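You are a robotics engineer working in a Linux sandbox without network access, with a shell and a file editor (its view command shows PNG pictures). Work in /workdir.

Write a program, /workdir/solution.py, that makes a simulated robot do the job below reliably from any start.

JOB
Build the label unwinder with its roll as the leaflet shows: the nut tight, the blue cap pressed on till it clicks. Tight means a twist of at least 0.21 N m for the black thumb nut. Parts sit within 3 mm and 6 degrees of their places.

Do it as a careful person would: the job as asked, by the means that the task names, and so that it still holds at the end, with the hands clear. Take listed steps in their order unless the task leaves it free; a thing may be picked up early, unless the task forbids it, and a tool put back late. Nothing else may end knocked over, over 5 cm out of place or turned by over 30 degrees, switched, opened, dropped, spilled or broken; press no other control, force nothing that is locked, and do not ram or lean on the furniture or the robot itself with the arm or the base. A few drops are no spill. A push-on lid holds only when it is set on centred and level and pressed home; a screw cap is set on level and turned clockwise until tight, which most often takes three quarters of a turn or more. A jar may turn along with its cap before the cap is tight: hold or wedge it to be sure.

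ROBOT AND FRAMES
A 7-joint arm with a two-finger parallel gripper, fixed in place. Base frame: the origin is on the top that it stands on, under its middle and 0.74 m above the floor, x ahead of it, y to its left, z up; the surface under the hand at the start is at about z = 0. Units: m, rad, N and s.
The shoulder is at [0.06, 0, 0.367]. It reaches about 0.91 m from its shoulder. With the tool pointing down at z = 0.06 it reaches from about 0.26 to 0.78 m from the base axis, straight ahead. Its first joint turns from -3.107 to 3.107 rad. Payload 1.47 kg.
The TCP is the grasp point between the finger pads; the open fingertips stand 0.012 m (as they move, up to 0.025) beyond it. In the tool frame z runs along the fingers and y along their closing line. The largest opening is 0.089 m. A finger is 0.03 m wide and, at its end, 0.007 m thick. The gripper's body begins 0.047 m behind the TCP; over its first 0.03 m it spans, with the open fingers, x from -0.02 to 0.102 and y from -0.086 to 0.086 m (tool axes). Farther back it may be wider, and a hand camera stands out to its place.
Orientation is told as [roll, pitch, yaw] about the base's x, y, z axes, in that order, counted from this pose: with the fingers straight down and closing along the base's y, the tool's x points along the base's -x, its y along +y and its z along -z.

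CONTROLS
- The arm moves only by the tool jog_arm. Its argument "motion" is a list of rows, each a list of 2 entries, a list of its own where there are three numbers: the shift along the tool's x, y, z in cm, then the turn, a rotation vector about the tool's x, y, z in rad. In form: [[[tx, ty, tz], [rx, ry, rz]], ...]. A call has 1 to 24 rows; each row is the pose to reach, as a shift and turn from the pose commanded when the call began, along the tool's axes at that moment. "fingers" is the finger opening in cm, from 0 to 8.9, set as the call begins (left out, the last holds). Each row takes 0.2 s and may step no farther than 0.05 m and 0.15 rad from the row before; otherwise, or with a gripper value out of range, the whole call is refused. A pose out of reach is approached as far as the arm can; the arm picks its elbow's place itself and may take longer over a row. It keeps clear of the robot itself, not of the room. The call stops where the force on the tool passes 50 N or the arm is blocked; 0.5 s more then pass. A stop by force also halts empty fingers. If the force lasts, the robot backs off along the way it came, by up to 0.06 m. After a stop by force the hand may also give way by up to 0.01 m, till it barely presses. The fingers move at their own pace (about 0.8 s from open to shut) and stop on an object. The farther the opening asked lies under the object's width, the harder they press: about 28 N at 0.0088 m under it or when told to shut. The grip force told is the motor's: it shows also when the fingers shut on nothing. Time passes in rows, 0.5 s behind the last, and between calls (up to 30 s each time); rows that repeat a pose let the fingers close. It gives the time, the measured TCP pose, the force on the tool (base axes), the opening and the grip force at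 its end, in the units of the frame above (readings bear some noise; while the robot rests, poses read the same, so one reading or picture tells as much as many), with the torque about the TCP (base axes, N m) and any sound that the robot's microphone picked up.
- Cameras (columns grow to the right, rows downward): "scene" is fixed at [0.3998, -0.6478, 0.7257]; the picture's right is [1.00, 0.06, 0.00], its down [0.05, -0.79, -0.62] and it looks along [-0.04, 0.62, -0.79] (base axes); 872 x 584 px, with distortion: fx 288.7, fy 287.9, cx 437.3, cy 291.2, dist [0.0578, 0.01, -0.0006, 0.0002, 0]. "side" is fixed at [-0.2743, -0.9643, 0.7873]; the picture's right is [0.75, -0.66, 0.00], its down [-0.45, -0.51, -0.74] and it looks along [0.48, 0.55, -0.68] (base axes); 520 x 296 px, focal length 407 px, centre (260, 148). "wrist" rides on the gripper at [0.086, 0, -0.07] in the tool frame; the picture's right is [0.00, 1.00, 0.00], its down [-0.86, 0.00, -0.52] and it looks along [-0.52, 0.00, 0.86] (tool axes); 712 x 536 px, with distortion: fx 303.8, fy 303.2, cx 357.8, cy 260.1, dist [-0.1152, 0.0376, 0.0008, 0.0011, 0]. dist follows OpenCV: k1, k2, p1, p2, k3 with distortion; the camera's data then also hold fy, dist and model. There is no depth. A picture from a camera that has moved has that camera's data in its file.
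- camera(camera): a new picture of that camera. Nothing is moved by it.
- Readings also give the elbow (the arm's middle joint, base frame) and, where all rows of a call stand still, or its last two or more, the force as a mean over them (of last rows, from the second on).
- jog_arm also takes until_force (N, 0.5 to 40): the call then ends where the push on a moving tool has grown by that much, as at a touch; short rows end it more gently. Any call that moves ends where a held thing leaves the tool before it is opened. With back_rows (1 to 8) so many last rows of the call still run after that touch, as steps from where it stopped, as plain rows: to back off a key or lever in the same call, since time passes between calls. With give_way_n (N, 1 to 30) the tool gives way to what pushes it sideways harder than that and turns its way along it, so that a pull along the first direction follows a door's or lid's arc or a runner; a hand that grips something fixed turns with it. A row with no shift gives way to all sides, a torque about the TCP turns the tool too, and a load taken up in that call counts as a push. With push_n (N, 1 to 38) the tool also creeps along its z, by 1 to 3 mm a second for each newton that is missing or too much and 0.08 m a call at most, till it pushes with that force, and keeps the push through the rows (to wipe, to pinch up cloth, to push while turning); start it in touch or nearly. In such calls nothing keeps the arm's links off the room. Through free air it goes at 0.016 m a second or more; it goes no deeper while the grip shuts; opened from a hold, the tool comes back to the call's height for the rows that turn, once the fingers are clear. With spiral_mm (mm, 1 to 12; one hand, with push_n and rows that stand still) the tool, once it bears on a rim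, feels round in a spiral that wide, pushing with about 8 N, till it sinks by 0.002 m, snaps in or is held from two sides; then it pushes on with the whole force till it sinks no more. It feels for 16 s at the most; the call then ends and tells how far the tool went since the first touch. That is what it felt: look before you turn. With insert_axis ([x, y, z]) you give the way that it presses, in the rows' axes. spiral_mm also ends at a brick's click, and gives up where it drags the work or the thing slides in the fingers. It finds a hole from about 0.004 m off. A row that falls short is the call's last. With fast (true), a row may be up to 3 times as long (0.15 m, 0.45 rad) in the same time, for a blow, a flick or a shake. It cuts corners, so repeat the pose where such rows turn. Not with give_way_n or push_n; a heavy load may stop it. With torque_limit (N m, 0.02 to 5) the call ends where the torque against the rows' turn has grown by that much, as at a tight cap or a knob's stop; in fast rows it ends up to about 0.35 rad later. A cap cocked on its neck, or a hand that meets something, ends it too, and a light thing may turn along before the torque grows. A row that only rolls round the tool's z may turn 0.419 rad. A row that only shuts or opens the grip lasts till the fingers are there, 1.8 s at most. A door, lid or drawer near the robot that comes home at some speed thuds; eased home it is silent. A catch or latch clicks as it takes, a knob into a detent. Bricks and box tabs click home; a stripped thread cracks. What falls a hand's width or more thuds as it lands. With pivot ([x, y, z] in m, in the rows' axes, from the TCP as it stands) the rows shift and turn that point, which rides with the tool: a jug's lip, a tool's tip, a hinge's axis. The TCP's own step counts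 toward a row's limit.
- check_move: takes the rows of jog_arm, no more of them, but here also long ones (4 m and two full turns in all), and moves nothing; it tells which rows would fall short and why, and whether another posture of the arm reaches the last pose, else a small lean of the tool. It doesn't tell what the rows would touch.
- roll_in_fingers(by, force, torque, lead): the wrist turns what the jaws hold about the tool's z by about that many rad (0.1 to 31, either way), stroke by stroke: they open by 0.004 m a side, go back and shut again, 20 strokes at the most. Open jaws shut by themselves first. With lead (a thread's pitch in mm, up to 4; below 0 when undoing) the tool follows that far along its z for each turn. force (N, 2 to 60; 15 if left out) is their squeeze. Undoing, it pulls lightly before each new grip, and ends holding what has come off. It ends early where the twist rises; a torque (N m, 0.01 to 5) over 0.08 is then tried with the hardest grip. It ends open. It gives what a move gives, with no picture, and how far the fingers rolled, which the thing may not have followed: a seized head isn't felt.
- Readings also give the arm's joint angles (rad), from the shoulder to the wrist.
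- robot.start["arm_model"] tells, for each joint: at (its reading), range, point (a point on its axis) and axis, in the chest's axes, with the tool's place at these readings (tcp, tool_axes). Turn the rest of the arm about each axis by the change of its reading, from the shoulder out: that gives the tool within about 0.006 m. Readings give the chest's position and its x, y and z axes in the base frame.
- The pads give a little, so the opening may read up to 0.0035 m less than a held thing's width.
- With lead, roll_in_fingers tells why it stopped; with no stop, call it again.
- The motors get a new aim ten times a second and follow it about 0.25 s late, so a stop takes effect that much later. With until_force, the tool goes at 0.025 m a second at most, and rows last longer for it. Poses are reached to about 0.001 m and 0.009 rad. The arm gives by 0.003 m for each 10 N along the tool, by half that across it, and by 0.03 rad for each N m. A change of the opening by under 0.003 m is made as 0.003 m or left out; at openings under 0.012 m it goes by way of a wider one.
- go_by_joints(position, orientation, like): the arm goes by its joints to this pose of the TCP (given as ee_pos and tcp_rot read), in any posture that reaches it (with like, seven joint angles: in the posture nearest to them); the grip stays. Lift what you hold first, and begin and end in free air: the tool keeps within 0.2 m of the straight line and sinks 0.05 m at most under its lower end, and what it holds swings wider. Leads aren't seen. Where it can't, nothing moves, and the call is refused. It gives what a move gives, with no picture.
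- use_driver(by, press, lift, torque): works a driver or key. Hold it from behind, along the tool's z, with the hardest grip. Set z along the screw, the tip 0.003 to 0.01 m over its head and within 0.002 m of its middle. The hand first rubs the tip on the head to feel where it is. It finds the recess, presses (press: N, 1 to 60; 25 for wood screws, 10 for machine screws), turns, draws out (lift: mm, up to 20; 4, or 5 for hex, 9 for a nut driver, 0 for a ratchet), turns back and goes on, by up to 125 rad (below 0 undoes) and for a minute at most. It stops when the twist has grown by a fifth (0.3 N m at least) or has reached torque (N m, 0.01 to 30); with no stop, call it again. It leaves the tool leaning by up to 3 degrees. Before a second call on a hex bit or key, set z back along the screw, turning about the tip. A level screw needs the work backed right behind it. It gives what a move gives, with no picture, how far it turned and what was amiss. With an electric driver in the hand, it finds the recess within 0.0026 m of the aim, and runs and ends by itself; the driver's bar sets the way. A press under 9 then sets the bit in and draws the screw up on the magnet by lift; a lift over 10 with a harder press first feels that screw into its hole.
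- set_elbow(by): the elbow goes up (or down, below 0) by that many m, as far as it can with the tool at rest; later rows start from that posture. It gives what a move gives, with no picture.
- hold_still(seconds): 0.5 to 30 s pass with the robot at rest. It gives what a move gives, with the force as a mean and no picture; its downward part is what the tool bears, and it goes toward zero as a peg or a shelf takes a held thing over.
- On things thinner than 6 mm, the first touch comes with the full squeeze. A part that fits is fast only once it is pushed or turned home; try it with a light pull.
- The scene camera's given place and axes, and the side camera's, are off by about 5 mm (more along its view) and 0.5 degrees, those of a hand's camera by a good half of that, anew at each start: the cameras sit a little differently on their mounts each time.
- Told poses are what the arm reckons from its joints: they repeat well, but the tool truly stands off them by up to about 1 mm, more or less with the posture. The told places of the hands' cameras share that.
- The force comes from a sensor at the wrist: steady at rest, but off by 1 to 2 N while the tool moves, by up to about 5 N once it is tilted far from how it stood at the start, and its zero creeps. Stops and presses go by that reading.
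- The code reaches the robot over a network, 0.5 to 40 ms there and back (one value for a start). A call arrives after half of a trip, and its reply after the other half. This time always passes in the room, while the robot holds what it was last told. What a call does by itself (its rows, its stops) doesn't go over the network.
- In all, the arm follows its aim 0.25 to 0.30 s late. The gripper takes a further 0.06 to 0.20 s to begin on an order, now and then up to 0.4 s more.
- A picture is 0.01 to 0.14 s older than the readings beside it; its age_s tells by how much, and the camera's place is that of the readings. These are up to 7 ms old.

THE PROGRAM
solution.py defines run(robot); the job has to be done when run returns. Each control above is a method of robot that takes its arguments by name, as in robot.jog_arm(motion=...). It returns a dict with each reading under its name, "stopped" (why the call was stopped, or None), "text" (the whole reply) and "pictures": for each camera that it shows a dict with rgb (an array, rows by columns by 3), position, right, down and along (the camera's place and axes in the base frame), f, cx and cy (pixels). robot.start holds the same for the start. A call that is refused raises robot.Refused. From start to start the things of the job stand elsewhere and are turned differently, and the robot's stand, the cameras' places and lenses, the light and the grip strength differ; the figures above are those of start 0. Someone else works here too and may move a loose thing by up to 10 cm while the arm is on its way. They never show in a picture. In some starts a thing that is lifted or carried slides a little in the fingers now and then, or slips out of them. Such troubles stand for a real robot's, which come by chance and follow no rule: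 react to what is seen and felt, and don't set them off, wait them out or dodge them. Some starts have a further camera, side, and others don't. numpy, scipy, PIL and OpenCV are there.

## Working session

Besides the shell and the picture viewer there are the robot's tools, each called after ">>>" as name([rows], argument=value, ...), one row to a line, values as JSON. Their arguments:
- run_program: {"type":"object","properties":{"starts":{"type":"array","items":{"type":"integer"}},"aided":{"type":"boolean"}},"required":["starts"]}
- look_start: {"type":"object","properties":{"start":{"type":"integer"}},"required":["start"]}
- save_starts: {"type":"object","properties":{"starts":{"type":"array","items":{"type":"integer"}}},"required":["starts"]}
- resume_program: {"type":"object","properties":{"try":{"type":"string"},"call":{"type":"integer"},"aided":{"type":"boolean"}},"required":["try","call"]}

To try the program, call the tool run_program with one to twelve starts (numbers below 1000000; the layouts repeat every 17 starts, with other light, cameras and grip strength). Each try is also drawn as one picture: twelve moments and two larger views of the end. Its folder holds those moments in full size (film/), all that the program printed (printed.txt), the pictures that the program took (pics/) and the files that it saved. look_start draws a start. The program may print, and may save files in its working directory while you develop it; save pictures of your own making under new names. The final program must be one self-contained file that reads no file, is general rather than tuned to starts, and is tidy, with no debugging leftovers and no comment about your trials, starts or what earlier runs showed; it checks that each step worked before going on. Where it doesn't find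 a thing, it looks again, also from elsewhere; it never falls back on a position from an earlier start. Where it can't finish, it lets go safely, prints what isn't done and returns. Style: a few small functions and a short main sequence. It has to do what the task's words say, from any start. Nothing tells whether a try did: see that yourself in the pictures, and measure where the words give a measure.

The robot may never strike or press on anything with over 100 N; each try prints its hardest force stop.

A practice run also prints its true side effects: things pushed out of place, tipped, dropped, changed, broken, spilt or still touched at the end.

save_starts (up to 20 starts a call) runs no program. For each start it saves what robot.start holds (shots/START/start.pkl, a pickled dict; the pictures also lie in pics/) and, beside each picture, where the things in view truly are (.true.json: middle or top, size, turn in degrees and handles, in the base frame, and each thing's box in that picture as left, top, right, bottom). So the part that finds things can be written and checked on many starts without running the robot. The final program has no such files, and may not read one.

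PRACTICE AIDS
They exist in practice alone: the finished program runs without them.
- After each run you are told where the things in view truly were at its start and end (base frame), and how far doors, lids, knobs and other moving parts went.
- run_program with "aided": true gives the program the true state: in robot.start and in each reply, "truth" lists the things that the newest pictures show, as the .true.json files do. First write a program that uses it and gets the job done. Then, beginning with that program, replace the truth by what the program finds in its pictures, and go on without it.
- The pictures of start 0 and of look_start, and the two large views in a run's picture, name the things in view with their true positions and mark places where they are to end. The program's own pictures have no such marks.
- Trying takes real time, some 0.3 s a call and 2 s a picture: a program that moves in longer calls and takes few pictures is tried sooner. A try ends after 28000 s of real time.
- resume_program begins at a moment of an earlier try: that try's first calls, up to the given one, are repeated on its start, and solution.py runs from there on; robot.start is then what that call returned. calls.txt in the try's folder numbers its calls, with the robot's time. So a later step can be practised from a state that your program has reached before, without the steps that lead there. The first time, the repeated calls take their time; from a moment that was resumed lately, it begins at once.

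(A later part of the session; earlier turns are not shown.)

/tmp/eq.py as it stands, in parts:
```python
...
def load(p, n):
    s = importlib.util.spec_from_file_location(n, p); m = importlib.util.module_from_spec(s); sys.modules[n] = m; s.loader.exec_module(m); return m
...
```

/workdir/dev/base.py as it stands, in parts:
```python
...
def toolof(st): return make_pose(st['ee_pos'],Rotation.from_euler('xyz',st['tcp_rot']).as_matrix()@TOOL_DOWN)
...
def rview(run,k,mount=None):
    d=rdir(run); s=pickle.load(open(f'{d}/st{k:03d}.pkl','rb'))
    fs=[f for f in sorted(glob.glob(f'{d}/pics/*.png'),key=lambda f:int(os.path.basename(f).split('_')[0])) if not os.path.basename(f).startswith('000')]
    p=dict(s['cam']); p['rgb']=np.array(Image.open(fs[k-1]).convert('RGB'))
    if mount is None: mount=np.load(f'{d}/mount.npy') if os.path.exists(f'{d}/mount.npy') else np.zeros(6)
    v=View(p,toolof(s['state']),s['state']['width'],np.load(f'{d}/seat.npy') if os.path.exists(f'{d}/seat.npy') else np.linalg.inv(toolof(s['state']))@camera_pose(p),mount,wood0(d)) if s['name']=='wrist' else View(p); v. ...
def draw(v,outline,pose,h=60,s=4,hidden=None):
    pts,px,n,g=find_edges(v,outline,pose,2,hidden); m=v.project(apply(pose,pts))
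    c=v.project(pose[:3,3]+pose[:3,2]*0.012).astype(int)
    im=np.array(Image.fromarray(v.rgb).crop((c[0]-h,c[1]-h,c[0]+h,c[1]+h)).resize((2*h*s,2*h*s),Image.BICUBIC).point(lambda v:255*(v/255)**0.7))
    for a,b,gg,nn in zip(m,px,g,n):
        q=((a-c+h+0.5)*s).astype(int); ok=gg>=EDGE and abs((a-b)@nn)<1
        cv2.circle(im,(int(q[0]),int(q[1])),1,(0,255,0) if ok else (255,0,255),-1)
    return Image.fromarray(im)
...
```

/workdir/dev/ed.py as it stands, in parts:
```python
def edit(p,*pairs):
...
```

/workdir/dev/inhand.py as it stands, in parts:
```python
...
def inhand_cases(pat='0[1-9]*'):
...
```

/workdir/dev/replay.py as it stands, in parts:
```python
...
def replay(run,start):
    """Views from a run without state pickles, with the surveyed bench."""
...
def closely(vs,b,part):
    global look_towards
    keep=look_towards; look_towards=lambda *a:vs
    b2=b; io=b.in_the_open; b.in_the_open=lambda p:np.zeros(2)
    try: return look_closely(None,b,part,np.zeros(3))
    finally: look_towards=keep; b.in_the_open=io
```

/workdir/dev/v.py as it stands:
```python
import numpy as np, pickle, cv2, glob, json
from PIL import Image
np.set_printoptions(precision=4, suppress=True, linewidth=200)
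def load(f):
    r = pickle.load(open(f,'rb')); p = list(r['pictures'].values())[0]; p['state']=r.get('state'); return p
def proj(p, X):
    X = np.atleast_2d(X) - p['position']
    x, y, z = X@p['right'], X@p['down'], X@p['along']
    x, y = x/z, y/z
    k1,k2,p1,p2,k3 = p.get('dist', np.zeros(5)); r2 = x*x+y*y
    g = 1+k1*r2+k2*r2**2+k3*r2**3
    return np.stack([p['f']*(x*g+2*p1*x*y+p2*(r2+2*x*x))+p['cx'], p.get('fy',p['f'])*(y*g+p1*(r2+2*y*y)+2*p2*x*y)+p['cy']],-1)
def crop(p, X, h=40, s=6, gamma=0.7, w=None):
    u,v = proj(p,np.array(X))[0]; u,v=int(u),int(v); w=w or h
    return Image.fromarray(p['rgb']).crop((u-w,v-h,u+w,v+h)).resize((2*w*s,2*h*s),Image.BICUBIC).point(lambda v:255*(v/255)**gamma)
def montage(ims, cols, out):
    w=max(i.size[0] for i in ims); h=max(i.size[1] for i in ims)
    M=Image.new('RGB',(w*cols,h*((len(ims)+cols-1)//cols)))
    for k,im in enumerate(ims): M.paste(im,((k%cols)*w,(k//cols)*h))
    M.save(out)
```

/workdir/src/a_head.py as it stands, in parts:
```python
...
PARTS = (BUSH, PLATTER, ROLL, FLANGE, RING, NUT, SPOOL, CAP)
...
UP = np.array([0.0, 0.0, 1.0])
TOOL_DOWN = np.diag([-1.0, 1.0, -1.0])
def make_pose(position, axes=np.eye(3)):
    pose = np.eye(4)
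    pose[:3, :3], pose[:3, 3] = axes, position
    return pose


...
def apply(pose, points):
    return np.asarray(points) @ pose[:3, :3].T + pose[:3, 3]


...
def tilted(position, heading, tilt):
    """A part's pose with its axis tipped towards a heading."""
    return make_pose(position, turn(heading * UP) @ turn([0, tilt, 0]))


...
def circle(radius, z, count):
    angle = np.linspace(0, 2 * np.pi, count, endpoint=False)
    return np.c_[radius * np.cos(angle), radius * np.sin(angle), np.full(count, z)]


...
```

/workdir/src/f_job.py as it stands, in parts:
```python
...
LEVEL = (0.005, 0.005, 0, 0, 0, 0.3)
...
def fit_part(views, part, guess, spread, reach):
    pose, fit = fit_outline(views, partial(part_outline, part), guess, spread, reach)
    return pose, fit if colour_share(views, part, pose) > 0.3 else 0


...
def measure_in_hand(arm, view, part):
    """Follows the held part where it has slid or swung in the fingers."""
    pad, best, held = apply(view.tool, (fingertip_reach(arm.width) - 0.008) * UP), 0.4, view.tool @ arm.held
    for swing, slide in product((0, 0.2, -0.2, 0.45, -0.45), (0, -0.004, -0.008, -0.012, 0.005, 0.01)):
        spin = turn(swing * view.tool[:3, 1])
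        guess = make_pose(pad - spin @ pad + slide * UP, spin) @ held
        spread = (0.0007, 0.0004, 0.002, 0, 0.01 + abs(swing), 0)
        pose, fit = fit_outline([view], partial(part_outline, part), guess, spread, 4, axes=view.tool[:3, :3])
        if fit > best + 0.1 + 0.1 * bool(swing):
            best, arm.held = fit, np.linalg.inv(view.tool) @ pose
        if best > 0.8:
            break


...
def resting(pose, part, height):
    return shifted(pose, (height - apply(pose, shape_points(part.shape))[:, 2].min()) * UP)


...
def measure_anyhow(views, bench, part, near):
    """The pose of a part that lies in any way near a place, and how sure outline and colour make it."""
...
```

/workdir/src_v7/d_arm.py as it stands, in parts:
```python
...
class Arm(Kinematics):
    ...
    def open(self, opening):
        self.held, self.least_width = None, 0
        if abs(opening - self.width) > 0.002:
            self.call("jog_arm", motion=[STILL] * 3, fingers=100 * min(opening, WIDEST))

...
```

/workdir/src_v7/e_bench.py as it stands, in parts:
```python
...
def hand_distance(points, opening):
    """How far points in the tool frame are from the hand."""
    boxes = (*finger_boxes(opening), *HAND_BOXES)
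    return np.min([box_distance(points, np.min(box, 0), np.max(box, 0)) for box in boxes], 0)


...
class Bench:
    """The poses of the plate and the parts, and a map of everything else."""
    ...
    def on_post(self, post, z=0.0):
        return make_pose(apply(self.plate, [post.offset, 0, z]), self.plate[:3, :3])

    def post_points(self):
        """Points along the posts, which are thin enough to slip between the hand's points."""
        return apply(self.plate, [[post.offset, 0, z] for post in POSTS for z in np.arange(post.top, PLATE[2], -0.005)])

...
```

```bash
cd /workdir; grep -n "stopped on its way\|DROP\|Trouble" runs/035_start1012/log.txt | head -20; ./lk 035_start1012 | tail -150 | head -120
```

```text
271:DROP black thumb nut lean 0.00 at [0.2481, -0.5563, 0.0568]
272:Trouble with the black thumb nut: dropped.
459:DROP blue end cap lean 0.00 at [0.2324, -0.4778, 0.05]
460:Trouble with the blue end cap: dropped.
526:Trouble with the blue end cap: the hand was stopped on its way.
592:Trouble with the blue end cap: the hand was stopped on its way.
659:Trouble with the blue end cap: the hand was stopped on its way.
 #134 {m: 5,uf: 8} p=[0.2667,-0.4263,0.159] r=[-0.003,-0.002,-3.065] w=0.0281 
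 #136 {m: 1} p=[0.268,-0.4265,0.1492] r=[-0.003,-0.002,-3.065] w=0.0281 
 #137 {m: 12,uf: 6} p=[0.268,-0.427,0.1359] r=[-0.003,-0.002,-3.065] w=0.0276 stopped in row 12: 
 #138 {m: 9,uf: 9} p=[0.268,-0.4269,0.1358] r=[-0.003,-0.002,-3.065] w=0.0276 stopped in row 4: 
 #139 {m: 3,push_n: 5,spiral_mm: 4} p=[0.268,-0.4264,0.1143] r=[-0.001,-0.004,-3.067] w=0.0295 stopped in row 3: it sank and bears again,or 
 #140 {m: 3,fingers: 4.75} p=[0.268,-0.4264,0.1143] r=[-0.001,-0.004,-3.067] w=0.0475 
 #141 {m: 4} p=[0.2684,-0.4261,0.2003] r=[0.0,-0.003,-3.067] w=0.0475 
 find_on_post red brake ring 0.2 
 #145 {m: 4} p=[0.4057,-0.4564,0.1251] r=[0.0,-0.002,1.92] w=0.0475 
 #146 {m: 11,uf: 8} p=[0.4053,-0.4562,0.0734] r=[0.0,-0.002,1.92] w=0.0475 
 #148 {m: 9,uf: 8} p=[0.4057,-0.4564,0.0332] r=[0.0,-0.002,1.92] w=0.0475 
 #149 {m: 4,fingers: 2.0999} p=[0.4057,-0.4563,0.0333] r=[0.0,-0.002,1.92] w=0.0305 
 #150 {m: 2,uf: 7} p=[0.4053,-0.4558,0.0444] r=[0.0,-0.002,1.92] w=0.0305 
 #151 {m: 7} p=[0.4052,-0.4554,0.2] r=[0.002,-0.004,1.92] w=0.0305 
 #153 {m: 3} p=[0.2478,-0.5568,0.1252] r=[0.002,0.0,-3.096] w=0.0305 
 #154 {m: 14,uf: 8} p=[0.2481,-0.5563,0.0568] r=[0.002,0.0,-3.096] w=0.0305 
 #155 {m: 3,fingers: 4.25} p=[0.2481,-0.5563,0.0568] r=[0.0,0.0,-3.096] w=0.042 
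 #156 hold_ {seconds: 1} p=[0.2481,-0.5563,0.0568] r=[0.002,0.0,-3.096] w=0.042 
DROP black thumb nut lean 0.00 at [0.2481,-0.5563,0.0568]
Trouble with the black thumb nut: dropped.
 #157 {m: 3,fingers: 6.0} p=[0.2481,-0.5563,0.0567] r=[0.002,0.0,-3.096] w=0.06 
 #158 {m: 6} p=[0.2478,-0.5556,0.2] r=[0.002,0.0,-3.096] w=0.06 
 measure_anyhow black thumb nut [ 247.8 -556.2 14. ] yaw 0.0 Q=0.87 truth [([0.248,-0.556,0.029],0,102.0)] mid [ 0.2478 -0.5562 0.0285] 
 #167 {m: 3,fingers: 4.9} p=[0.2478,-0.5561,0.2003] r=[-0.004,-0.003,0.991] w=0.0487 
 #169 {m: 4} p=[0.2479,-0.5564,0.1251] r=[-0.002,-0.003,0.993] w=0.0487 
 #170 {m: 8,uf: 8} p=[0.2474,-0.5566,0.0872] r=[-0.004,-0.002,0.991] w=0.0487 
 #172 {m: 9,uf: 8} p=[0.2481,-0.5567,0.0472] r=[-0.004,-0.003,0.991] w=0.0487 
 #173 {m: 4,fingers: 2.0999} p=[0.2481,-0.5567,0.0471] r=[-0.004,-0.003,0.991] w=0.03 
 #174 {m: 2,uf: 7} p=[0.248,-0.5556,0.0586] r=[-0.002,-0.004,0.993] w=0.03 
 #175 {m: 6} p=[0.2484,-0.5565,0.1997] r=[-0.002,-0.004,0.993] w=0.03 
 #177 {m: 1} p=[0.2675,-0.4274,0.1851] r=[-0.002,-0.005,-3.058] w=0.03 
 #178 {m: 5,uf: 8} p=[0.2673,-0.4263,0.165] r=[-0.003,-0.005,-3.058] w=0.03 
 #180 {m: 1} p=[0.2662,-0.4265,0.1544] r=[-0.002,0.003,-3.056] w=0.03 
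 #181 {m: 12,uf: 6} p=[0.2665,-0.4267,0.1424] r=[-0.002,0.003,-3.056] w=0.03 stopped in row 12: 
 #182 {m: 3,uf: 9} p=[0.2672,-0.4265,0.1415] r=[-0.002,0.005,-3.056] w=0.03 stopped in row 3: 
 #183 {m: 3,push_n: 5,spiral_mm: 4} p=[0.2683,-0.4269,0.1384] r=[-0.031,-0.009,-3.07] w=0.03 stopped in row 3: it sank and bears again,or is
 #184 roll_ {by: 12,force: 15,torque: 0.27,lead: 1.25} p=[0.2676,-0.4263,0.1367] r=[0.031,-0.009,0.636] w=0.0449 [fingers rolled: 12.008,str
 #185 roll_ {by: 12,force: 15,torque: 0.27,lead: 1.25} p=[0.268,-0.4263,0.1347] r=[0.033,-0.023,1.199] w=0.0451 [fingers rolled: 12.008,stro
 #186 roll_ {by: 12,force: 15,torque: 0.27,lead: 1.25} p=[0.2677,-0.4256,0.1339] r=[-0.004,0.042,-1.384] w=0.0451 [fingers rolled: 12.008,st
 #187 roll_ {by: 12,force: 15,torque: 0.27,lead: 1.25} p=[0.2679,-0.426,0.1341] r=[0.028,-0.011,0.567] w=0.0451 the twist at the wrist rose 
 #188 {m: 4,fingers: 2.0999} p=[0.2679,-0.4259,0.1341] r=[0.03,-0.01,0.569] w=0.0307 
 #189 {m: 1} p=[0.2679,-0.4259,0.1341] r=[0.026,-0.014,0.557] Tz=0.29 w=0.0305 
 #190 {m: 1} p=[0.2681,-0.4258,0.1341] r=[0.026,-0.009,0.529] Tz=0.24 w=0.0305 
 #191 {m: 1} p=[0.2681,-0.4258,0.1341] r=[0.025,-0.01,0.503] Tz=0.32 w=0.0305 
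The nut bears a twist of 0.31 N m.
 #192 {m: 3,fingers: 4.8500} p=[0.2679,-0.426,0.1341] r=[0.03,-0.003,0.494] w=0.048 
 #193 {m: 3} p=[0.2677,-0.427,0.1997] r=[0.033,-0.009,0.496] w=0.048 
 find_on_post black thumb nut 0.9 
 #197 {m: 1} p=[0.3594,-0.6698,0.1999] r=[-0.002,0.349,1.995] w=0.048 
 #198 {m: 3,fingers: 3.8} p=[0.3594,-0.6699,0.2] r=[-0.002,0.349,1.995] w=0.0379 
 #200 {m: 4} p=[0.3655,-0.6818,0.1252] r=[-0.002,0.349,1.995] w=0.0379 
 #201 {m: 11,uf: 8} p=[0.3694,-0.6891,0.0742] r=[-0.002,0.349,1.995] w=0.0379 
 #203 {m: 9,uf: 8} p=[0.3724,-0.6958,0.0337] r=[-0.002,0.349,1.995] w=0.0379 
 #204 {m: 4,fingers: 1.0} p=[0.3724,-0.6959,0.0339] r=[-0.002,0.349,1.995] w=0.0247 
 #205 {m: 3,uf: 7} p=[0.3728,-0.6955,0.0458] r=[-0.002,0.349,1.995] w=0.0247 
 #206 {m: 7} p=[0.3615,-0.6712,0.2005] r=[-0.002,0.349,1.995] w=0.0247 
 #208 {m: 1} p=[0.3588,-0.6642,0.2002] r=[-0.002,0.349,1.995] w=0.0247 
 #211 {m: 4} p=[0.143,-0.506,0.1254] r=[-0.002,0.365,0.203] w=0.0247 
 #212 {m: 14,uf: 8} p=[0.1309,-0.508,0.0581] r=[-0.002,0.365,0.203] w=0.0247 
 #213 {m: 14,uf: 4} p=[0.127,-0.5098,0.0338] r=[-0.002,0.363,0.203] w=0.0247 
 #214 {m: 3,fingers: 4.2700} p=[0.126,-0.5089,0.0329] r=[0.0,0.372,0.202] w=0.0427 
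 #215 {m: 7} p=[0.1573,-0.5027,0.1999] r=[0.0,0.368,0.206] w=0.0427 
 #218 {m: 3,fingers: 3.8} p=[0.1286,-0.5101,0.1996] r=[0.0,-0.002,1.703] w=0.0379 
 #220 {m: 4} p=[0.1276,-0.5091,0.1249] r=[0.0,-0.002,1.703] w=0.0379 
 #221 {m: 11,uf: 8} p=[0.1276,-0.5091,0.0704] r=[0.0,-0.002,1.703] w=0.0379 
 #223 {m: 9,uf: 8} p=[0.1275,-0.5087,0.03] r=[0.0,-0.002,1.703] w=0.0379 
 #224 {m: 4,fingers: 1.0} p=[0.1275,-0.5087,0.03] r=[0.0,-0.002,1.703] w=0.0216 
 #225 {m: 3,uf: 7} p=[0.1277,-0.5087,0.0416] r=[0.0,-0.002,1.703] w=0.0216 
 #226 {m: 7} p=[0.1275,-0.5086,0.2001] r=[0.0,-0.002,1.703] w=0.0216 
 #228 {m: 2} p=[0.29,-0.5339,0.1578] r=[0.0,-0.002,-3.109] w=0.0216 
 #229 {m: 5,uf: 8} p=[0.2899,-0.5332,0.1371] r=[-0.002,-0.002,-3.109] w=0.0216 
 #231 {m: 1} p=[0.2917,-0.533,0.1277] r=[0.001,0.012,-3.108] w=0.0216 
 #232 {m: 13,uf: 6} p=[0.2925,-0.5341,0.1147] r=[0.0,0.012,-3.108] w=0.0216 stopped in row 13: 
 #233 {m: 24,uf: 9} p=[0.2923,-0.5336,0.1147] r=[0.0,0.012,-3.108] w=0.0216 stopped in row 4: 
 #234 {m: 3,push_n: 5,spiral_mm: 4} p=[0.2903,-0.5333,0.0517] r=[0.002,0.007,-3.109] w=0.0216 stopped in row 3: it sank and bears again,or i
 #235 {m: 3,fingers: 3.9599} p=[0.2903,-0.5333,0.0516] r=[0.002,0.007,-3.109] w=0.0391 
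 #236 {m: 6} p=[0.2894,-0.5328,0.1999] r=[0.002,0.007,-3.109] w=0.0391 
 find_on_post guide spool -0.2 
 #239 {m: 3,fingers: 3.5999} p=[0.1511,-0.5983,0.1997] r=[0.004,-0.003,1.717] w=0.036 
 #241 {m: 4} p=[0.1508,-0.5987,0.1251] r=[0.004,-0.003,1.717] w=0.0365 
 #242 {m: 12,uf: 8} p=[0.1508,-0.5982,0.0685] r=[0.002,-0.003,1.717] w=0.036 
 #244 {m: 9,uf: 8} p=[0.151,-0.5979,0.0281] r=[0.002,-0.003,1.717] w=0.036 
 #245 {m: 4,fingers: 0.7999} p=[0.151,-0.598,0.0288] r=[0.002,-0.003,1.717] w=0.018 
 #246 {m: 2,uf: 7} p=[0.1512,-0.5981,0.0398] r=[0.004,-0.003,1.717] w=0.018 
 #247 {m: 7} p=[0.1514,-0.5976,0.1997] r=[0.002,-0.005,1.717] w=0.018 
 #249 {m: 4} p=[0.2324,-0.4776,0.125] r=[0.0,0.0,1.032] w=0.018 
 #250 {m: 15,uf: 8} p=[0.2324,-0.4778,0.05] r=[0.0,0.0,1.032] w=0.018 
 #251 {m: 3,fingers: 3.0} p=[0.2324,-0.4778,0.05] r=[0.0,0.0,1.032] w=0.03 
 #252 hold_ {seconds: 1} p=[0.2324,-0.4778,0.05] r=[0.0,0.0,1.032] w=0.03 
DROP blue end cap lean 0.00 at [0.2324,-0.4778,0.05]
Trouble with the blue end cap: dropped.
 #253 {m: 3,fingers: 4.8} p=[0.2324,-0.4778,0.0499] r=[0.0,0.0,1.032] w=0.048 
 #254 {m: 6} p=[0.2322,-0.4782,0.2002] r=[0.0,0.002,1.032] w=0.048 
 measure_anyhow blue end cap [ 232.1 -478.8 14. ] yaw 0.0 Q=0.69 truth [([0.232,-0.478,0.023],0,-160.0)] mid [ 0.2321 -0.4788 0.0224] 
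 #263 {m: 3,fingers: 3.5999} p=[0.2322,-0.4789,0.1999] r=[-0.002,-0.002,1.018] w=0.0365 
 #265 {m: 4} p=[0.2321,-0.4783,0.1247] r=[-0.002,-0.002,1.018] w=0.0365 
 #266 {m: 9,uf: 8} p=[0.2319,-0.4786,0.0824] r=[-0.002,-0.002,1.019] w=0.0365 
 #268 {m: 9,uf: 8} p=[0.2325,-0.4783,0.045] r=[-0.004,-0.004,1.019] w=0.0365 stopped in row 9: 
Trouble with the blue end cap: the hand was stopped on its way.
 #269 {m: 3,fingers: 5.4499} p=[0.2325,-0.4783,0.0449] r=[-0.004,-0.004,1.019] w=0.0545 
 #270 {m: 7} p=[0.2331,-0.4782,0.1997] r=[-0.004,-0.002,1.019] w=0.0545 
 measure_anyhow blue end cap [ 232.2 -478.8 14. ] yaw 0.0 Q=0.70 truth [([0.232,-0.478,0.023],0,-160.0)] mid [ 0.2322 -0.4788 0.0224] 
 #279 {m: 3,fingers: 3.5999} p=[0.228,-0.4922,0.2] r=[0.002,-0.202,1.315] w=0.0365 
 #281 {m: 4} p=[0.2307,-0.4846,0.1253] r=[0.002,-0.203,1.316] w=0.0365 
 #282 {m: 9,uf: 8} p=[0.2321,-0.4801,0.0845] r=[0.002,-0.203,1.316] w=0.0365 
 #284 {m: 9,uf: 8} p=[0.2331,-0.4778,0.0519] r=[0.0,-0.203,1.316] w=0.0365 stopped in row 9: 
Trouble with the blue end cap: the hand was stopped on its way.
 #285 {m: 3,fingers: 5.4499} p=[0.232,-0.4776,0.0518] r=[0.0,-0.203,1.316] w=0.0545 
 #286 {m: 6} p=[0.2293,-0.4911,0.1992] r=[0.0,-0.201,1.316] w=0.0545 
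 measure_anyhow blue end cap [ 232.3 -478.6 14. ] yaw 0.0 Q=0.75 truth [([0.232,-0.478,0.023],0,-160.0)] mid [ 0.2323 -0.4786 0.0224] 
 #296 {m: 3,fingers: 3.5999} p=[0.2215,-0.4877,0.1996] r=[0.002,-0.201,0.716] w=0.036 
 #298 {m: 4} p=[0.2272,-0.4828,0.125] r=[0.004,-0.201,0.716] w=0.036 
 #299 {m: 9,uf: 8} p=[0.2308,-0.4795,0.0843] r=[0.002,-0.201,0.716] w=0.036 
 #301 {m: 9,uf: 8} p=[0.2336,-0.4785,0.0514] r=[0.004,-0.202,0.716] w=0.036 stopped in row 9: 
Trouble with the blue end cap: the hand was stopped on its way.
 #302 {m: 3,fingers: 5.3999} p=[0.2336,-0.4785,0.0514] r=[0.004,-0.202,0.716] w=0.054 
 #303 {m: 6} p=[0.2219,-0.4867,0.2001] r=[0.0,-0.199,0.716] w=0.054 
 measure_anyhow blue end cap [ 232.2 -478.6 14. ] yaw 0.0 Q=0.74 truth [([0.232,-0.478,0.023],0,-160.0)] mid [ 0.2322 -0.4786 0.0224] 
 #313 {m: 3,fingers: 3.5999} p=[0.2097,-0.5146,0.2] r=[-0.004,-0.503,1.016] Tz=-0.19 w=0.0355 
 #315 {m: 4} p=[0.2197,-0.4974,0.1252] r=[-0.002,-0.504,1.016] Tz=-0.22 w=0.0355 
```

```bash
cd /workdir; grep -E "^  #(268|284|301|318|319|320) " runs/035_start1012/log.txt | cut -c1-420; sed -n 1,60p runs/035_start1012/printed.txt | cut -c1-200; ls runs/035_start1012 | head -30; ls runs/035_start1012/film
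```

```text
  #268 jog_a {'motion': 9, 'until_force': 8} t=610.2 p=[0.2325, -0.4783, 0.045] r=[-0.004, -0.004, 1.019] F=[-0.4, 0.4, 0.2] Tz=0.01 w=0.0365 g=0.0 q=[-0.   0.9] stopped in row 9: the force on the tool changed by as much as was asked; the commanded pos 
  #284 jog_a {'motion': 9, 'until_force': 8} t=636.7 p=[0.2331, -0.4778, 0.0519] r=[0.0, -0.203, 1.316] F=[-1.1, 0.6, 0.5] Tz=-0.05 w=0.0365 g=0.1 q=[-0.   0.4] stopped in row 9: the force on the tool changed by as much as was asked; the commanded pos 
  #301 jog_a {'motion': 9, 'until_force': 8} t=664.5 p=[0.2336, -0.4785, 0.0514] r=[0.004, -0.202, 0.716] F=[-1.3, 1.2, 0.9] Tz=-0.04 w=0.036 g=0.2 q=[-0.   0.9] stopped in row 9: the force on the tool changed by as much as was asked; the commanded pos 
  #318 jog_a {'motion': 9, 'until_force': 8} t=691.4 p=[0.2307, -0.4815, 0.0462] r=[-0.004, -0.503, 1.016] F=[-2.0, 1.4, 0.6] Tz=-0.18 w=0.0355 g=0.0 q=[-0.   0.5]  
  #319 jog_a {'motion': 4, 'fingers': 0.7999999999999998} t=693.5 p=[0.2308, -0.4815, 0.0462] r=[-0.004, -0.503, 1.016] F=[-1.9, 1.3, 1.0] Tz=-0.17 w=0.018 g=26.6 q=[-0.   0.5]  
  #320 jog_a {'motion': 2, 'until_force': 7} t=694.6 p=[0.2309, -0.4808, 0.058] r=[-0.002, -0.503, 1.016] F=[-2.0, 1.7, -0.1] Tz=-0.2 w=0.018 g=26.7 q=[-0.   0.5]  
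DROP black thumb nut lean 0.00 at [0.2481, -0.5563, 0.0568]
Trouble with the black thumb nut: dropped.
The nut bears a twist of 0.31 N m.
DROP blue end cap lean 0.00 at [0.2324, -0.4778, 0.05]
Trouble with the blue end cap: dropped.
Trouble with the blue end cap: the hand was stopped on its way.
Trouble with the blue end cap: the hand was stopped on its way.
Trouble with the blue end cap: the hand was stopped on its way.
The cap has clicked.
The unwinder is built.
calls.txt
film
film.png
log.txt
look035.pkl
look051.pkl
look056.pkl
look061.pkl
look066.pkl
mount.npy
pics
printed.txt
seat.npy
solution.py
st001.pkl
st002.pkl
st003.pkl
st004.pkl
st005.pkl
st006.pkl
st007.pkl
st008.pkl
st009.pkl
st010.pkl
st011.pkl
st012.pkl
st013.pkl
st014.pkl
st015.pkl
st016.pkl
00_0s.png
01_26s.png
02_48s.png
03_85s.png
04_124s.png
05_157s.png
06_197s.png
07_248s.png
08_313s.png
09_501s.png
10_620s.png
11_748s.png
```

```bash
cd /workdir; cat > dev/t_links.py <<'EOF'
exec(open('dev/base.py').read())
np.set_printoptions(precision=1,suppress=True,linewidth=200)
L=pickle.load(open('runs/035_start1012/look056.pkl','rb')); N={p.name:p for p in PARTS}
b=Bench(); b.plate=L['plate']; b.mounted={N[n]:v for n,v in L['mounted'].items()}
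for p,r in (([0.2325,-0.4783,0.045],[-0.004,-0.004,1.019]),([0.2331,-0.4778,0.0519],[0,-0.203,1.316]),([0.2336,-0.4785,0.0514],[0.004,-0.202,0.716]),([0.2307,-0.4815,0.0462],[-0.004,-0.503,1.016])):
    T=toolof({'ee_pos':p,'tcp_rot':r}); print('--',p)
    for part,z in b.mounted.items():
        pts=apply(np.linalg.inv(T)@b.on_post(part.post,z),np.vstack([circle(r_,zz,90) for r_,lo,hi in part.shape for zz in (lo,hi)]))
        d=hand_distance(pts,0.0365); i=d.argmin()
        if d[i]<0.014: print(part.name,round(1000*d[i],1),1000*pts[i])
    pts=apply(np.linalg.inv(T),b.post_points()); d=hand_distance(pts,0.0365); i=d.argmin(); print('post',round(1000*d[i],1),1000*pts[i])
EOF
python3 dev/t_links.py
```

```text
-- [0.2325, -0.4783, 0.045]
grey platter 4.6 [-19.6 -13.9  19.7]
orange flange 5.9 [-25.9 -15.3 -25. ]
black thumb nut 8.0 [-48.   -1.9 -80.4]
guide spool 2.7 [ 16.4 -64.7 -28.6]
post 15.7 [ 16.1 -77.7 -19.8]
-- [0.2331, -0.4778, 0.0519]
grey platter 1.8 [ -9.  -18.7  26.3]
label roll 10.0 [-25.  -19.1  28.6]
orange flange 2.9 [-22.9 -18.8 -14. ]
guide spool 3.3 [ 23.1 -61.7 -27.1]
post 9.3 [ 31.3 -69.  -40.2]
-- [0.2336, -0.4785, 0.0514]
grey platter 1.5 [-9.9 17.3 26. ]
label roll 11.0 [-26.   17.5  28.3]
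orange flange 3.8 [-23.8  17.5 -14.2]
guide spool 7.7 [ -2.1 -69.1 -22.7]
post 15.9 [-13.7 -77.9 -31.8]
-- [0.2307, -0.4815, 0.0462]
grey platter 3.3 [-12.5 -16.7  27.8]
label roll 10.8 [-25.8  -9.2  33.9]
guide spool 2.6 [ -2.2 -64.6 -30. ]
post 15.6 [  4.1 -77.6 -17.7]
```

```bash
cd /workdir; cat > dev/e1.py <<'EOF'
exec(open('dev/ed.py').read())
edit('src/f_job.py',("spread = (0.0007, 0.0004, 0.002, 0, 0.01 + abs(swing), 0)","spread = (0.015 * part.radius + 0.002 * abs(swing), 0.0004, 0.002, 0, 0.01 + abs(swing), 0)"))
EOF
python3 dev/e1.py; cat > dev/t_inhand2.py <<'EOF'
__name__='x'
exec(open('dev/inhand.py').read())
import collections; S=collections.defaultdict(list)
class A: pass
for run,k,part,T,prior,post,q,t in inhand_cases(sys.argv[1]):
    if t is None: continue
    v=rview(run,k); a=A(); a.width=v.opening; a.held=np.linalg.inv(T)@make_pose(prior,T[:3,:3]@TOOL_DOWN)
    measure_in_hand(a,v,part); P=T@a.held
    foot=np.array(t['centre']); R=T[:3,:3]
    S[part.name].append((run,k,1000*(prior+part.height/2*UP-foot)@R,1000*(apply(P,part.height/2*UP)-foot)@R,np.degrees(np.arccos(min(1,P[2,2]))),t['tilt']%180))
for n,v in S.items():
    good=lambda r:np.abs(r[2]).max()<2.5 and r[5]<3
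    ok=[r for r in v if good(r)]; a=np.array([r[2] for r in ok]); b=np.array([r[3] for r in ok])
    print(n,len(ok),'prior mean',a.mean(0),'sd',a.std(0),'| fit mean',b.mean(0),'sd',b.std(0),'max',np.abs(b).max(0),'tilt max',round(max(r[4] for r in ok),1))
    for r in v:
        if not good(r): print('    moved',r[0],r[1],r[2],r[3],'fit tilt',round(r[4],1),'true',r[5])
EOF
time python3 dev/t_inhand2.py '0[1-9]*'
```

```text
green bush 39 prior mean [-0.2  0.   0.1] sd [0.7 0.5 0.5] | fit mean [-0.2 -0.1 -0.2] sd [0.7 0.6 0.5] max [1.9 2.  1.8] tilt max 0.9
    moved 013_start21 12 [0.3 0.6 3.9] [ 0.2  0.6 -0.3] fit tilt 0.3 true 0
grey platter 31 prior mean [-0.9  0.2  0.5] sd [0.6 0.4 0.4] | fit mean [-0.2  0.  -0.5] sd [0.7 0.6 0.5] max [1.6 1.5 1.7] tilt max 0.7
    moved 013_start13 23 [-2.9 -0.   0.2] [-1.1  0.5  0. ] fit tilt 0.3 true 0
    moved 013_start13 38 [-3.1  1.4 -5.3] [-1.3  0.3  0.1] fit tilt 0.1 true 0
    moved 019_start2 22 [-2.6  0.9  0.8] [-1.8  0.6 -0.7] fit tilt 0.6 true 0
    moved 019_start9 22 [-2.5  0.2  0.1] [-1.8 -0.1 -0.9] fit tilt 0.2 true 0
label roll 34 prior mean [-0.2  0.1  0. ] sd [0.8 0.4 0.4] | fit mean [-0.1 -0.  -0.4] sd [0.8 0.5 0.5] max [1.8 1.4 1.3] tilt max 0.8
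orange flange 31 prior mean [-0.2  0.1  0.2] sd [0.7 0.5 0.3] | fit mean [ 0.1 -0.1 -0.4] sd [0.7 0.5 0.5] max [1.6 1.4 1.4] tilt max 0.7
    moved 020_start9 46 [-2.9 -0.4 -0.8] [-1.2 -0.5 -0.8] fit tilt 14.1 true 14
red brake ring 26 prior mean [0.  0.2 0.2] sd [0.7 0.4 0.5] | fit mean [-0.2 -0.   0. ] sd [0.7 0.5 0.5] max [1.6 1.4 1. ] tilt max 0.9
    moved 019_start6 47 [-0.7  0.6  0.2] [-0.7 -0.8 -0.6] fit tilt 0.5 true 179
black thumb nut 26 prior mean [ 0.1  0.1 -0.2] sd [0.8 0.5 0.5] | fit mean [ 0.3 -0.1 -0.6] sd [0.8 0.6 0.5] max [1.4 1.7 1.5] tilt max 0.6
blue end cap 22 prior mean [-0.1  0.2  0. ] sd [0.7 0.5 0.4] | fit mean [-0.2  0.1  0.1] sd [0.6 0.6 0.3] max [2.1 1.5 0.8] tilt max 0.6
    moved 023_start6 99 [ 0.5 -0.8  0.5] [ 0.4 -1.  -0.4] fit tilt 39.0 true 88
    moved 035_start1019 66 [ 1.  -0.3  9. ] [-0.4 -0.4  2.6] fit tilt 40.2 true 55
    moved 035_start1019 81 [-0.7  0.3  0.4] [-0.7  1.1  2.1] fit tilt 0.2 true 90
    moved 035_start1019 82 [1.  0.2 5.3] [0.9 0.2 0.8] fit tilt 0.0 true 89
    moved 035_start1019 88 [ 0.5  0.2 -0. ] [-3.1  0.5  1.7] fit tilt 41.8 true 90
guide spool 14 prior mean [-0.6  0.2  0.3] sd [0.6 0.4 0.4] | fit mean [-0.3 -0.1 -0.6] sd [0.7 0.5 0.3] max [1.7 1.3 1. ] tilt max 1.0
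    moved 023_start6 84 [-0.6  0.4  0.2] [-0.4 -1.  -1. ] fit tilt 0.1 true 179
real	0m31.790s
user	0m29.911s
sys	0m1.385s
```

```bash
cd /workdir; cat > dev/t_cap.py <<'EOF'
exec(open('dev/replay.py').read())
def cases(pat,names=None):
    for d in sorted(glob.glob('runs/'+pat)):
        for f in sorted(glob.glob(d+'/look*.pkl')):
            L=pickle.load(open(f,'rb')); N={p.name:p for p in PARTS}
            if L['part'] not in N or not os.path.exists(d+'/seat.npy'): continue
            part=N[L['part']]
            if names and part.name.split()[-1] not in names: continue
            run=os.path.basename(d); tr=[t for k in L['pics'] for t in (pickle.load(open(f'{d}/st{k:03d}.pkl','rb'))['truth'] or []) if part.name.split()[-1] in t['name']]
            if len(tr)<2 or np.linalg.norm(np.array(tr[0]['centre'])-tr[-1]['centre'])>0.002: continue
            t=tr[-1]; c=np.array(t['centre'])
            if np.linalg.norm((c-L['middle'])[:2])>0.08: continue
            b=Bench(); b.plate=L['plate']; b.loose={N[n]:v for n,v in L['loose'].items()}; b.mounted={N[n]:v for n,v in L['mounted'].items()}
            vs=closely([rview(run,i) for i in L['pics']],b,part)
            yield run,L['pics'][0],vs,b,part,t
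if __name__=='__main__':
    for run,k,vs,b,part,t in cases(sys.argv[1],sys.argv[2:]):
        t0=time.time(); P,Q=measure_anyhow(vs,b,part,np.array(t['centre']))
        print(run,k,part.name.split()[-1],'true tilt',t['tilt'],'z',t['centre'][2],'Q',round(Q,2),'got',None if P is None else (round(np.degrees(np.arccos(np.clip(P[2,2],-1,1)))),'head',round(np.degrees(np.arctan2(P[1,2],P[0,2]))),((apply(P,part.height/2*UP)-t['centre'])*1000).round(1)),round(time.time()-t0,1))
EOF
time python3 dev/t_cap.py '0[1-9]*' cap
```

```text
019_start16 83 cap true tilt 0 z 0.009 Q 0.87 got (0, 'head', 0, array([ 0.3, -0. , -0.5])) 1.4
019_start2 80 cap true tilt 88 z 0.009 Q 0.8 got (90, 'head', 172, array([-1.8, -0.2,  0. ])) 1.4
019_start2 84 cap true tilt 88 z 0.009 Q 0.77 got (90, 'head', 165, array([-1.6, -0.2,  0. ])) 1.3
019_start2 88 cap true tilt 88 z 0.009 Q 0.78 got (90, 'head', 170, array([-2.3, -0.1,  0. ])) 1.3
019_start2 94 cap true tilt 0 z 0.009 Q 0.81 got (0, 'head', 0, array([-0.9, -1.4, -0.5])) 1.3
020_start4 118 cap true tilt 88 z 0.009 Q 0.86 got (90, 'head', 13, array([-0.2, -0.8,  0. ])) 1.4
020_start4 127 cap true tilt 0 z 0.009 Q 0.92 got (0, 'head', 0, array([-0.3, -0.5, -0.5])) 1.4
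023_start2 97 cap true tilt 0 z 0.023 Q 0.68 got (0, 'head', 0, array([-1.4, -0.8, -0.5])) 1.3
023_start6 91 cap true tilt 87 z 0.009 Q 0.82 got (90, 'head', -173, array([0.3, 0.3, 0. ])) 1.4
023_start6 101 cap true tilt 180 z 0.009 Q 0.83 got (180, 'head', 2, array([ 0.1, -0.1, -0.5])) 1.4
023_start6 110 cap true tilt 180 z 0.009 Q 0.9 got (180, 'head', 1, array([-0.5,  0.6, -0.5])) 1.4
023_start6 119 cap true tilt 88 z 0.009 Q 0.8 got (90, 'head', -174, array([-0.3,  0.2,  0. ])) 1.4
023_start6 128 cap true tilt 180 z 0.009 Q 0.9 got (180, 'head', 1, array([-0.2, -0.1, -0.5])) 1.4
023_start6 137 cap true tilt 87 z 0.009 Q 0.8 got (90, 'head', 155, array([0.3, 0.1, 0. ])) 1.4
023_start6 146 cap true tilt 180 z 0.009 Q 0.91 got (180, 'head', 2, array([-0.3,  0.1, -0.5])) 1.4
023_start6 149 cap true tilt 180 z 0.009 Q 0.86 got (180, 'head', 1, array([-0.6, -0.3, -0.5])) 1.3
023_start6 158 cap true tilt 0 z 0.009 Q 0.88 got (0, 'head', 0, array([ 0.1,  0.2, -0.5])) 1.3
035_start1003 46 cap true tilt 0 z 0.023 Q 0.95 got (0, 'head', 0, array([-0.1,  0.2, -0.5])) 1.4
035_start1005 43 cap true tilt 0 z 0.023 Q 0.92 got (0, 'head', 0, array([ 0.8, -0.3, -0.5])) 1.4
035_start1008 48 cap true tilt 0 z 0.023 Q 0.92 got (0, 'head', 0, array([-1. ,  0.9, -0.5])) 1.4
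035_start1012 49 cap true tilt 0 z 0.023 Q 0.67 got (0, 'head', 0, array([ 0.2, -0.8, -0.5])) 1.4
035_start1012 54 cap true tilt 0 z 0.023 Q 0.67 got (0, 'head', 0, array([ 0.3, -0.8, -0.5])) 1.4
035_start1012 59 cap true tilt 0 z 0.023 Q 0.72 got (0, 'head', 0, array([ 0.3, -0.7, -0.5])) 1.5
035_start1012 64 cap true tilt 0 z 0.023 Q 0.72 got (0, 'head', 0, array([ 0.3, -0.6, -0.5])) 1.5
035_start1016 51 cap true tilt 88 z 0.023 Q 0.65 got (90, 'head', -114, array([ 0.1, -0.1,  0.4])) 1.5
035_start1016 57 cap true tilt 88 z 0.009 Q 0.77 got (90, 'head', -56, array([-0.7, -0.5,  0. ])) 1.5
035_start1016 67 cap true tilt 143 z 0.01 Q 0.89 got (141, 'head', 117, array([-0.6,  0.8,  0.1])) 1.4
035_start1016 73 cap true tilt 180 z 0.009 Q 0.89 got (180, 'head', 2, array([ 0.7, -1. , -0.5])) 1.4
035_start1016 82 cap true tilt 87 z 0.009 Q 0.81 got (90, 'head', -144, array([0.1, 0. , 0. ])) 1.5
035_start1016 88 cap true tilt 0 z 0.009 Q 0.85 got (0, 'head', 0, array([ 0.3,  0. , -0.5])) 1.4
035_start1016 91 cap true tilt 0 z 0.009 Q 0.81 got (0, 'head', 0, array([ 0.1,  0.4, -0.5])) 1.5
035_start1019 53 cap true tilt 0 z 0.023 Q 0.9 got (0, 'head', 0, array([-0.3, -0.2, -0.5])) 1.4
035_start1019 60 cap true tilt 0 z 0.009 Q 0.85 got (0, 'head', 0, array([ 0.4,  0.1, -0.5])) 1.4
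035_start1019 67 cap true tilt 0 z 0.009 Q 0.87 got (0, 'head', 0, array([ 0. ,  0.1, -0.5])) 1.4
035_start1019 73 cap true tilt 87 z 0.009 Q 0.8 got (90, 'head', 136, array([ 0.3, -0.5,  0. ])) 1.4
035_start1019 83 cap true tilt 88 z 0.009 Q 0.79 got (0, 'head', 0, array([ 0.7,  0.6, -0.5])) 1.3
real	1m3.918s
user	1m2.668s
sys	0m0.412s
```

```bash
cd /workdir; cat > dev/t_cap2.py <<'EOF'
__name__='x'
exec(open('dev/t_cap.py').read())
for run,k,vs,b,part,t in cases('035_start1019',['cap']):
    if k not in (73,83): continue
    print(t)
    c=np.array(t['centre']); ims=[]
    P,Q=measure_anyhow(vs,b,part,c)
    for v in vs: ims.append(draw(v,partial(part_outline,part),P,h=30,s=6))
    res=[]
    for h in np.arange(0,6.28,0.2):
        g=resting(tilted(c,h,np.pi/2)@make_pose(-part.height/2*UP),part,0)
        p,f=fit_part(vs,part,g,LEVEL,6); res.append((round(f,2),round(h,1),p))
    res.sort(key=lambda r:-r[0]); print([r[:2] for r in res[:6]], 'standing',fit_part(vs,part,make_pose([*c[:2],0]),LEVEL,6)[1])
    for v in vs: ims.append(draw(v,partial(part_outline,part),res[0][2],h=30,s=6))
    montage(ims,3).save(f'pics/cap{k}.png')
EOF
python3 dev/t_cap2.py; ./lg 035_start1019 | grep -n "pic 8[5-8]" -A6 | cut -c1-160 | head -50
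```

```text
{'name': 'blue end cap', 'centre': [0.178, -0.577, 0.009], 'size': [0.018, 0.018, 0.017], 'yaw': -125.0, 'tilt': 87, 'foot_top_z': [-0.003, 0.021]}
[(0.8, np.float64(2.0)), (0.77, np.float64(1.8)), (0.76, np.float64(2.4)), (0.75, np.float64(2.8)), (0.74, np.float64(2.2)), (0.74, np.float64(2.6))] standing 0.7692307692307693
1047: #445 pic 85 wrist
1048- fit blue end cap [ 247.1 -530.5 70.9] yaw -38.0 d=[ 1.7 3. -4.1] q=0.42 
1049- fit blue end cap [ 241.5 -533.5 74.9] yaw -38.0 d=[-4. -0. -5.1] q=0.35 
1050- fit blue end cap [ 246.8 -533. 92.2] yaw -38.0 d=[1.3 0.6 7.2] q=0.30 
1051- find_on_post blue end cap None 
1052- spot_standing blue end cap 0.66 [ 0.313 -0.403 0. ] 
1053- spot_lying blue end cap 0.80 [ 0.313 -0.403 0. ] 
--
1095: #448 pic 86 wrist
1096- spot_standing blue end cap 0.75 [ 0.313 -0.4 0. ] 
1097- fit blue end cap [ 313.8 -402.1 0. ] yaw 0.0 d=[0. 0.3 0. ] q=0.84 
1098- fit blue end cap [ 313.8 -402.2 0. ] yaw 0.0 d=[0. 0.3 0. ] q=0.84 
1099- fit blue end cap [ 313.8 -402.1 0. ] yaw 0.0 d=[ 1. -1.7 0. ] q=0.82 
1100- fit blue end cap [ 313.8 -402.2 0. ] yaw 0.0 d=[ 1. -1.7 0. ] q=0.85 
1101- #449 {m: 4} t=935.9 p=[0.3144,-0.4019,0.1243] r=[0.001,0.0,2.133] F=[0.3,0.9,0.5] w=0.0365 g=0.1 
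--
1103: #451 pic 87 wrist
1104- spot_standing blue end cap 0.73 [ 0.313 -0.4 0. ] 
1105- fit blue end cap [ 314.3 -403.3 0. ] yaw 0.0 d=[ 0.5 -1.2 0. ] q=0.74 
1106- fit blue end cap [ 314.4 -403.4 0. ] yaw 0.0 d=[ 0.6 -1.2 0. ] q=0.74 
1107- fit blue end cap [ 314.4 -403.4 0. ] yaw 0.0 d=[ 1.6 -3.2 0. ] q=0.75 
1108- fit blue end cap [ 314.4 -403.4 0. ] yaw 0.0 d=[ 1.6 -3.2 0. ] q=0.74 
1109- #452 {m: 9,until_force: 8} t=941.4 p=[0.3145,-0.4037,0.0274] r=[0.001,0.0,2.133] F=[0.1,0.8,0.3] w=0.0365 g=0.0 
--
1116: #459 pic 88 wrist
1117- fit blue end cap [ 243.2 -536. 108.2] tilt 0.2 yaw -64.4 d=[-2.4 -2.7 1.7] q=0.33 
1118- fit blue end cap [ 243.5 -535.8 107.8] tilt 0.2 yaw -64.4 d=[-2. -2.5 5.3] q=0.21 
1119- fit blue end cap [ 246.1 -533.2 99.1] tilt 0.2 yaw -64.4 d=[0.5 0.1 0.6] q=0.23 
1120- fit blue end cap [ 246.4 -532.7 98.2] tilt 0.2 yaw -64.4 d=[0.8 0.6 3.7] q=0.32 
1121- fit blue end cap [ 245.2 -533.9 113.9] tilt 0.2 yaw -64.4 d=[-0.4 -0.6 2.4] q=0.28 
1122- fit blue end cap [ 245. -534.3 114.4] tilt 0.2 yaw -64.4 d=[-0.5 -1. -2.1] q=0.30 Traceback (most recent call last):
  File "/workdir/dev/t_cap2.py", line 15, in <module>
    montage(ims,3).save(f'pics/cap{k}.png')
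    ~~~~~~~^^^^^^^
TypeError: montage() missing 1 required positional argument: 'out'
```

```bash
cd /workdir; sed -i "s|montage(ims,3).save(f'pics/cap{k}.png')|montage(ims,3,f'pics/cap{k}.png')|" dev/t_cap2.py; grep -n "def montage" -A8 dev/v.py; python3 dev/t_cap2.py
```

```text
16:def montage(ims, cols, out):
17-    w=max(i.size[0] for i in ims); h=max(i.size[1] for i in ims)
18-    M=Image.new('RGB',(w*cols,h*((len(ims)+cols-1)//cols)))
19-    for k,im in enumerate(ims): M.paste(im,((k%cols)*w,(k//cols)*h))
20-    M.save(out)
{'name': 'blue end cap', 'centre': [0.178, -0.577, 0.009], 'size': [0.018, 0.018, 0.017], 'yaw': -125.0, 'tilt': 87, 'foot_top_z': [-0.003, 0.021]}
[(0.8, np.float64(2.0)), (0.77, np.float64(1.8)), (0.76, np.float64(2.4)), (0.75, np.float64(2.8)), (0.74, np.float64(2.2)), (0.74, np.float64(2.6))] standing 0.7692307692307693
{'name': 'blue end cap', 'centre': [0.313, -0.403, 0.009], 'size': [0.018, 0.018, 0.017], 'yaw': -58.0, 'tilt': 88, 'foot_top_z': [-0.004, 0.021]}
[(0.8, np.float64(3.2)), (0.79, np.float64(3.4)), (0.79, np.float64(3.6)), (0.69, np.float64(4.2)), (0.68, np.float64(3.8)), (0.68, np.float64(5.0))] standing 0.8273809523809523
```

View /workdir/pics/cap83.png

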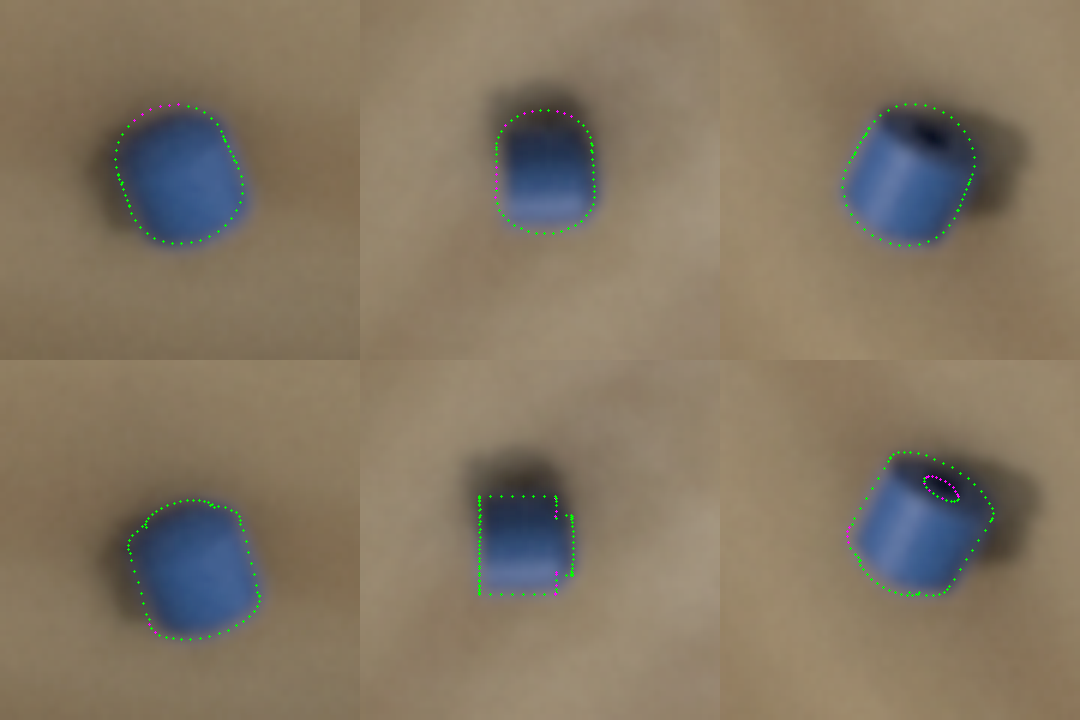

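```bash
cd /workdir; cat > dev/t_inhand3.py <<'EOF'
__name__='x'
exec(open('dev/inhand.py').read())
import collections; S=collections.defaultdict(list)
class A: pass
_f=fit_outline; FITS=[]
def fit_outline(*a,**k):
    r=_f(*a,**k); FITS.append(r[1]); return r
for run,k,part,T,prior,post,q,t in inhand_cases(sys.argv[1]):
    v=rview(run,k); a=A(); a.width=v.opening; a.held=np.linalg.inv(T)@make_pose(prior,T[:3,:3]@TOOL_DOWN)
    FITS.clear(); measure_in_hand(a,v,part); P=T@a.held
    S[part.name].append((round(max(FITS),2),round(max(FITS[:6]),2),run,k,round(np.degrees(np.arccos(min(1,P[2,2])))),t['tilt'] if t else None))
for n,v in S.items():
    v.sort(key=lambda r:r[1]); print(n,len(v),'median',v[len(v)//2][0]); print('   ',v[:9 if 'cap' in n else 5])
EOF
time python3 dev/t_inhand3.py '0[1-9]*'
```

```text
green bush 114 median 1.0
    [(0.88, 0.88, '021_start23', 10, 0, None), (0.88, 0.88, '030_start202', 14, 0, None), (0.9, 0.9, '024_start57', 10, 0, None), (0.91, 0.91, '023_start15', 10, 1, 0), (0.92, 0.92, '019_start6', 23, 0, 0)]
grey platter 109 median 0.93
    [(0.66, 0.66, '018_start12', 14, 0, None), (0.84, 0.74, '025_start52', 23, 1, None), (0.77, 0.74, '026_start67', 19, 0, None), (0.78, 0.74, '031_start84', 14, 0, None), (0.75, 0.75, '013_start13', 23, 0, 0)]
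label roll 107 median 0.94
    [(0.84, 0.84, '021_start20', 21, 0, None), (0.84, 0.84, '024_start54', 21, 0, None), (0.84, 0.84, '030_start202', 22, 0, None), (0.85, 0.85, '023_start6', 23, 0, 0), (0.85, 0.85, '026_start65', 20, 0, None)]
orange flange 104 median 1.0
    [(0.98, 0.53, '020_start9', 46, 14, 14), (0.96, 0.96, '013_start18', 30, 0, 0), (0.98, 0.98, '012_start7', 22, 0, None), (0.98, 0.98, '018_start19', 42, 0, None), (0.98, 0.98, '018_start5', 30, 0, None)]
red brake ring 99 median 0.88
    [(0.91, 0.73, '030_start202', 35, 0, None), (0.91, 0.78, '012_start7', 26, 0, None), (0.95, 0.79, '013_start15', 26, 1, 0), (0.93, 0.8, '023_start2', 57, 0, 1), (0.81, 0.81, '012_start5', 29, 1, None)]
black thumb nut 96 median 0.98
    [(0.73, 0.42, '024_start59', 40, 22, None), (0.77, 0.77, '030_start202', 57, 0, None), (0.84, 0.77, '031_start76', 30, 0, None), (0.85, 0.85, '019_start6', 74, 0, 0), (0.88, 0.88, '024_start51', 33, 0, None)]
blue end cap 97 median 1.0
    [(0.64, 0.43, '023_start6', 99, 39, 88), (0.61, 0.5, '035_start1019', 88, 42, 90), (0.67, 0.53, '035_start1019', 81, 0, 90), (0.72, 0.53, '035_start1019', 82, 0, 89), (1.0, 0.59, '035_start1019', 66, 40, 55), (0.79, 0.62, '018_start7', 164, 39, None), (0.92, 0.92, '013_start16', 42, 0, 0), (0.94, 0.94, '021_start23', 99, 0, None), (0.96, 0.96, '021_start26', 46, 0, None)]
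guide spool 79 median 0.83
    [(0.79, 0.49, '030_start230', 44, 7, None), (0.59, 0.59, '030_start202', 61, 1, None), (0.82, 0.65, '021_start23', 95, 1, None), (0.86, 0.68, '019_start16', 76, 1, 0), (0.86, 0.69, '017_start3', 67, 1, None)]
real	1m47.952s
user	1m42.271s
sys	0m4.994s
```

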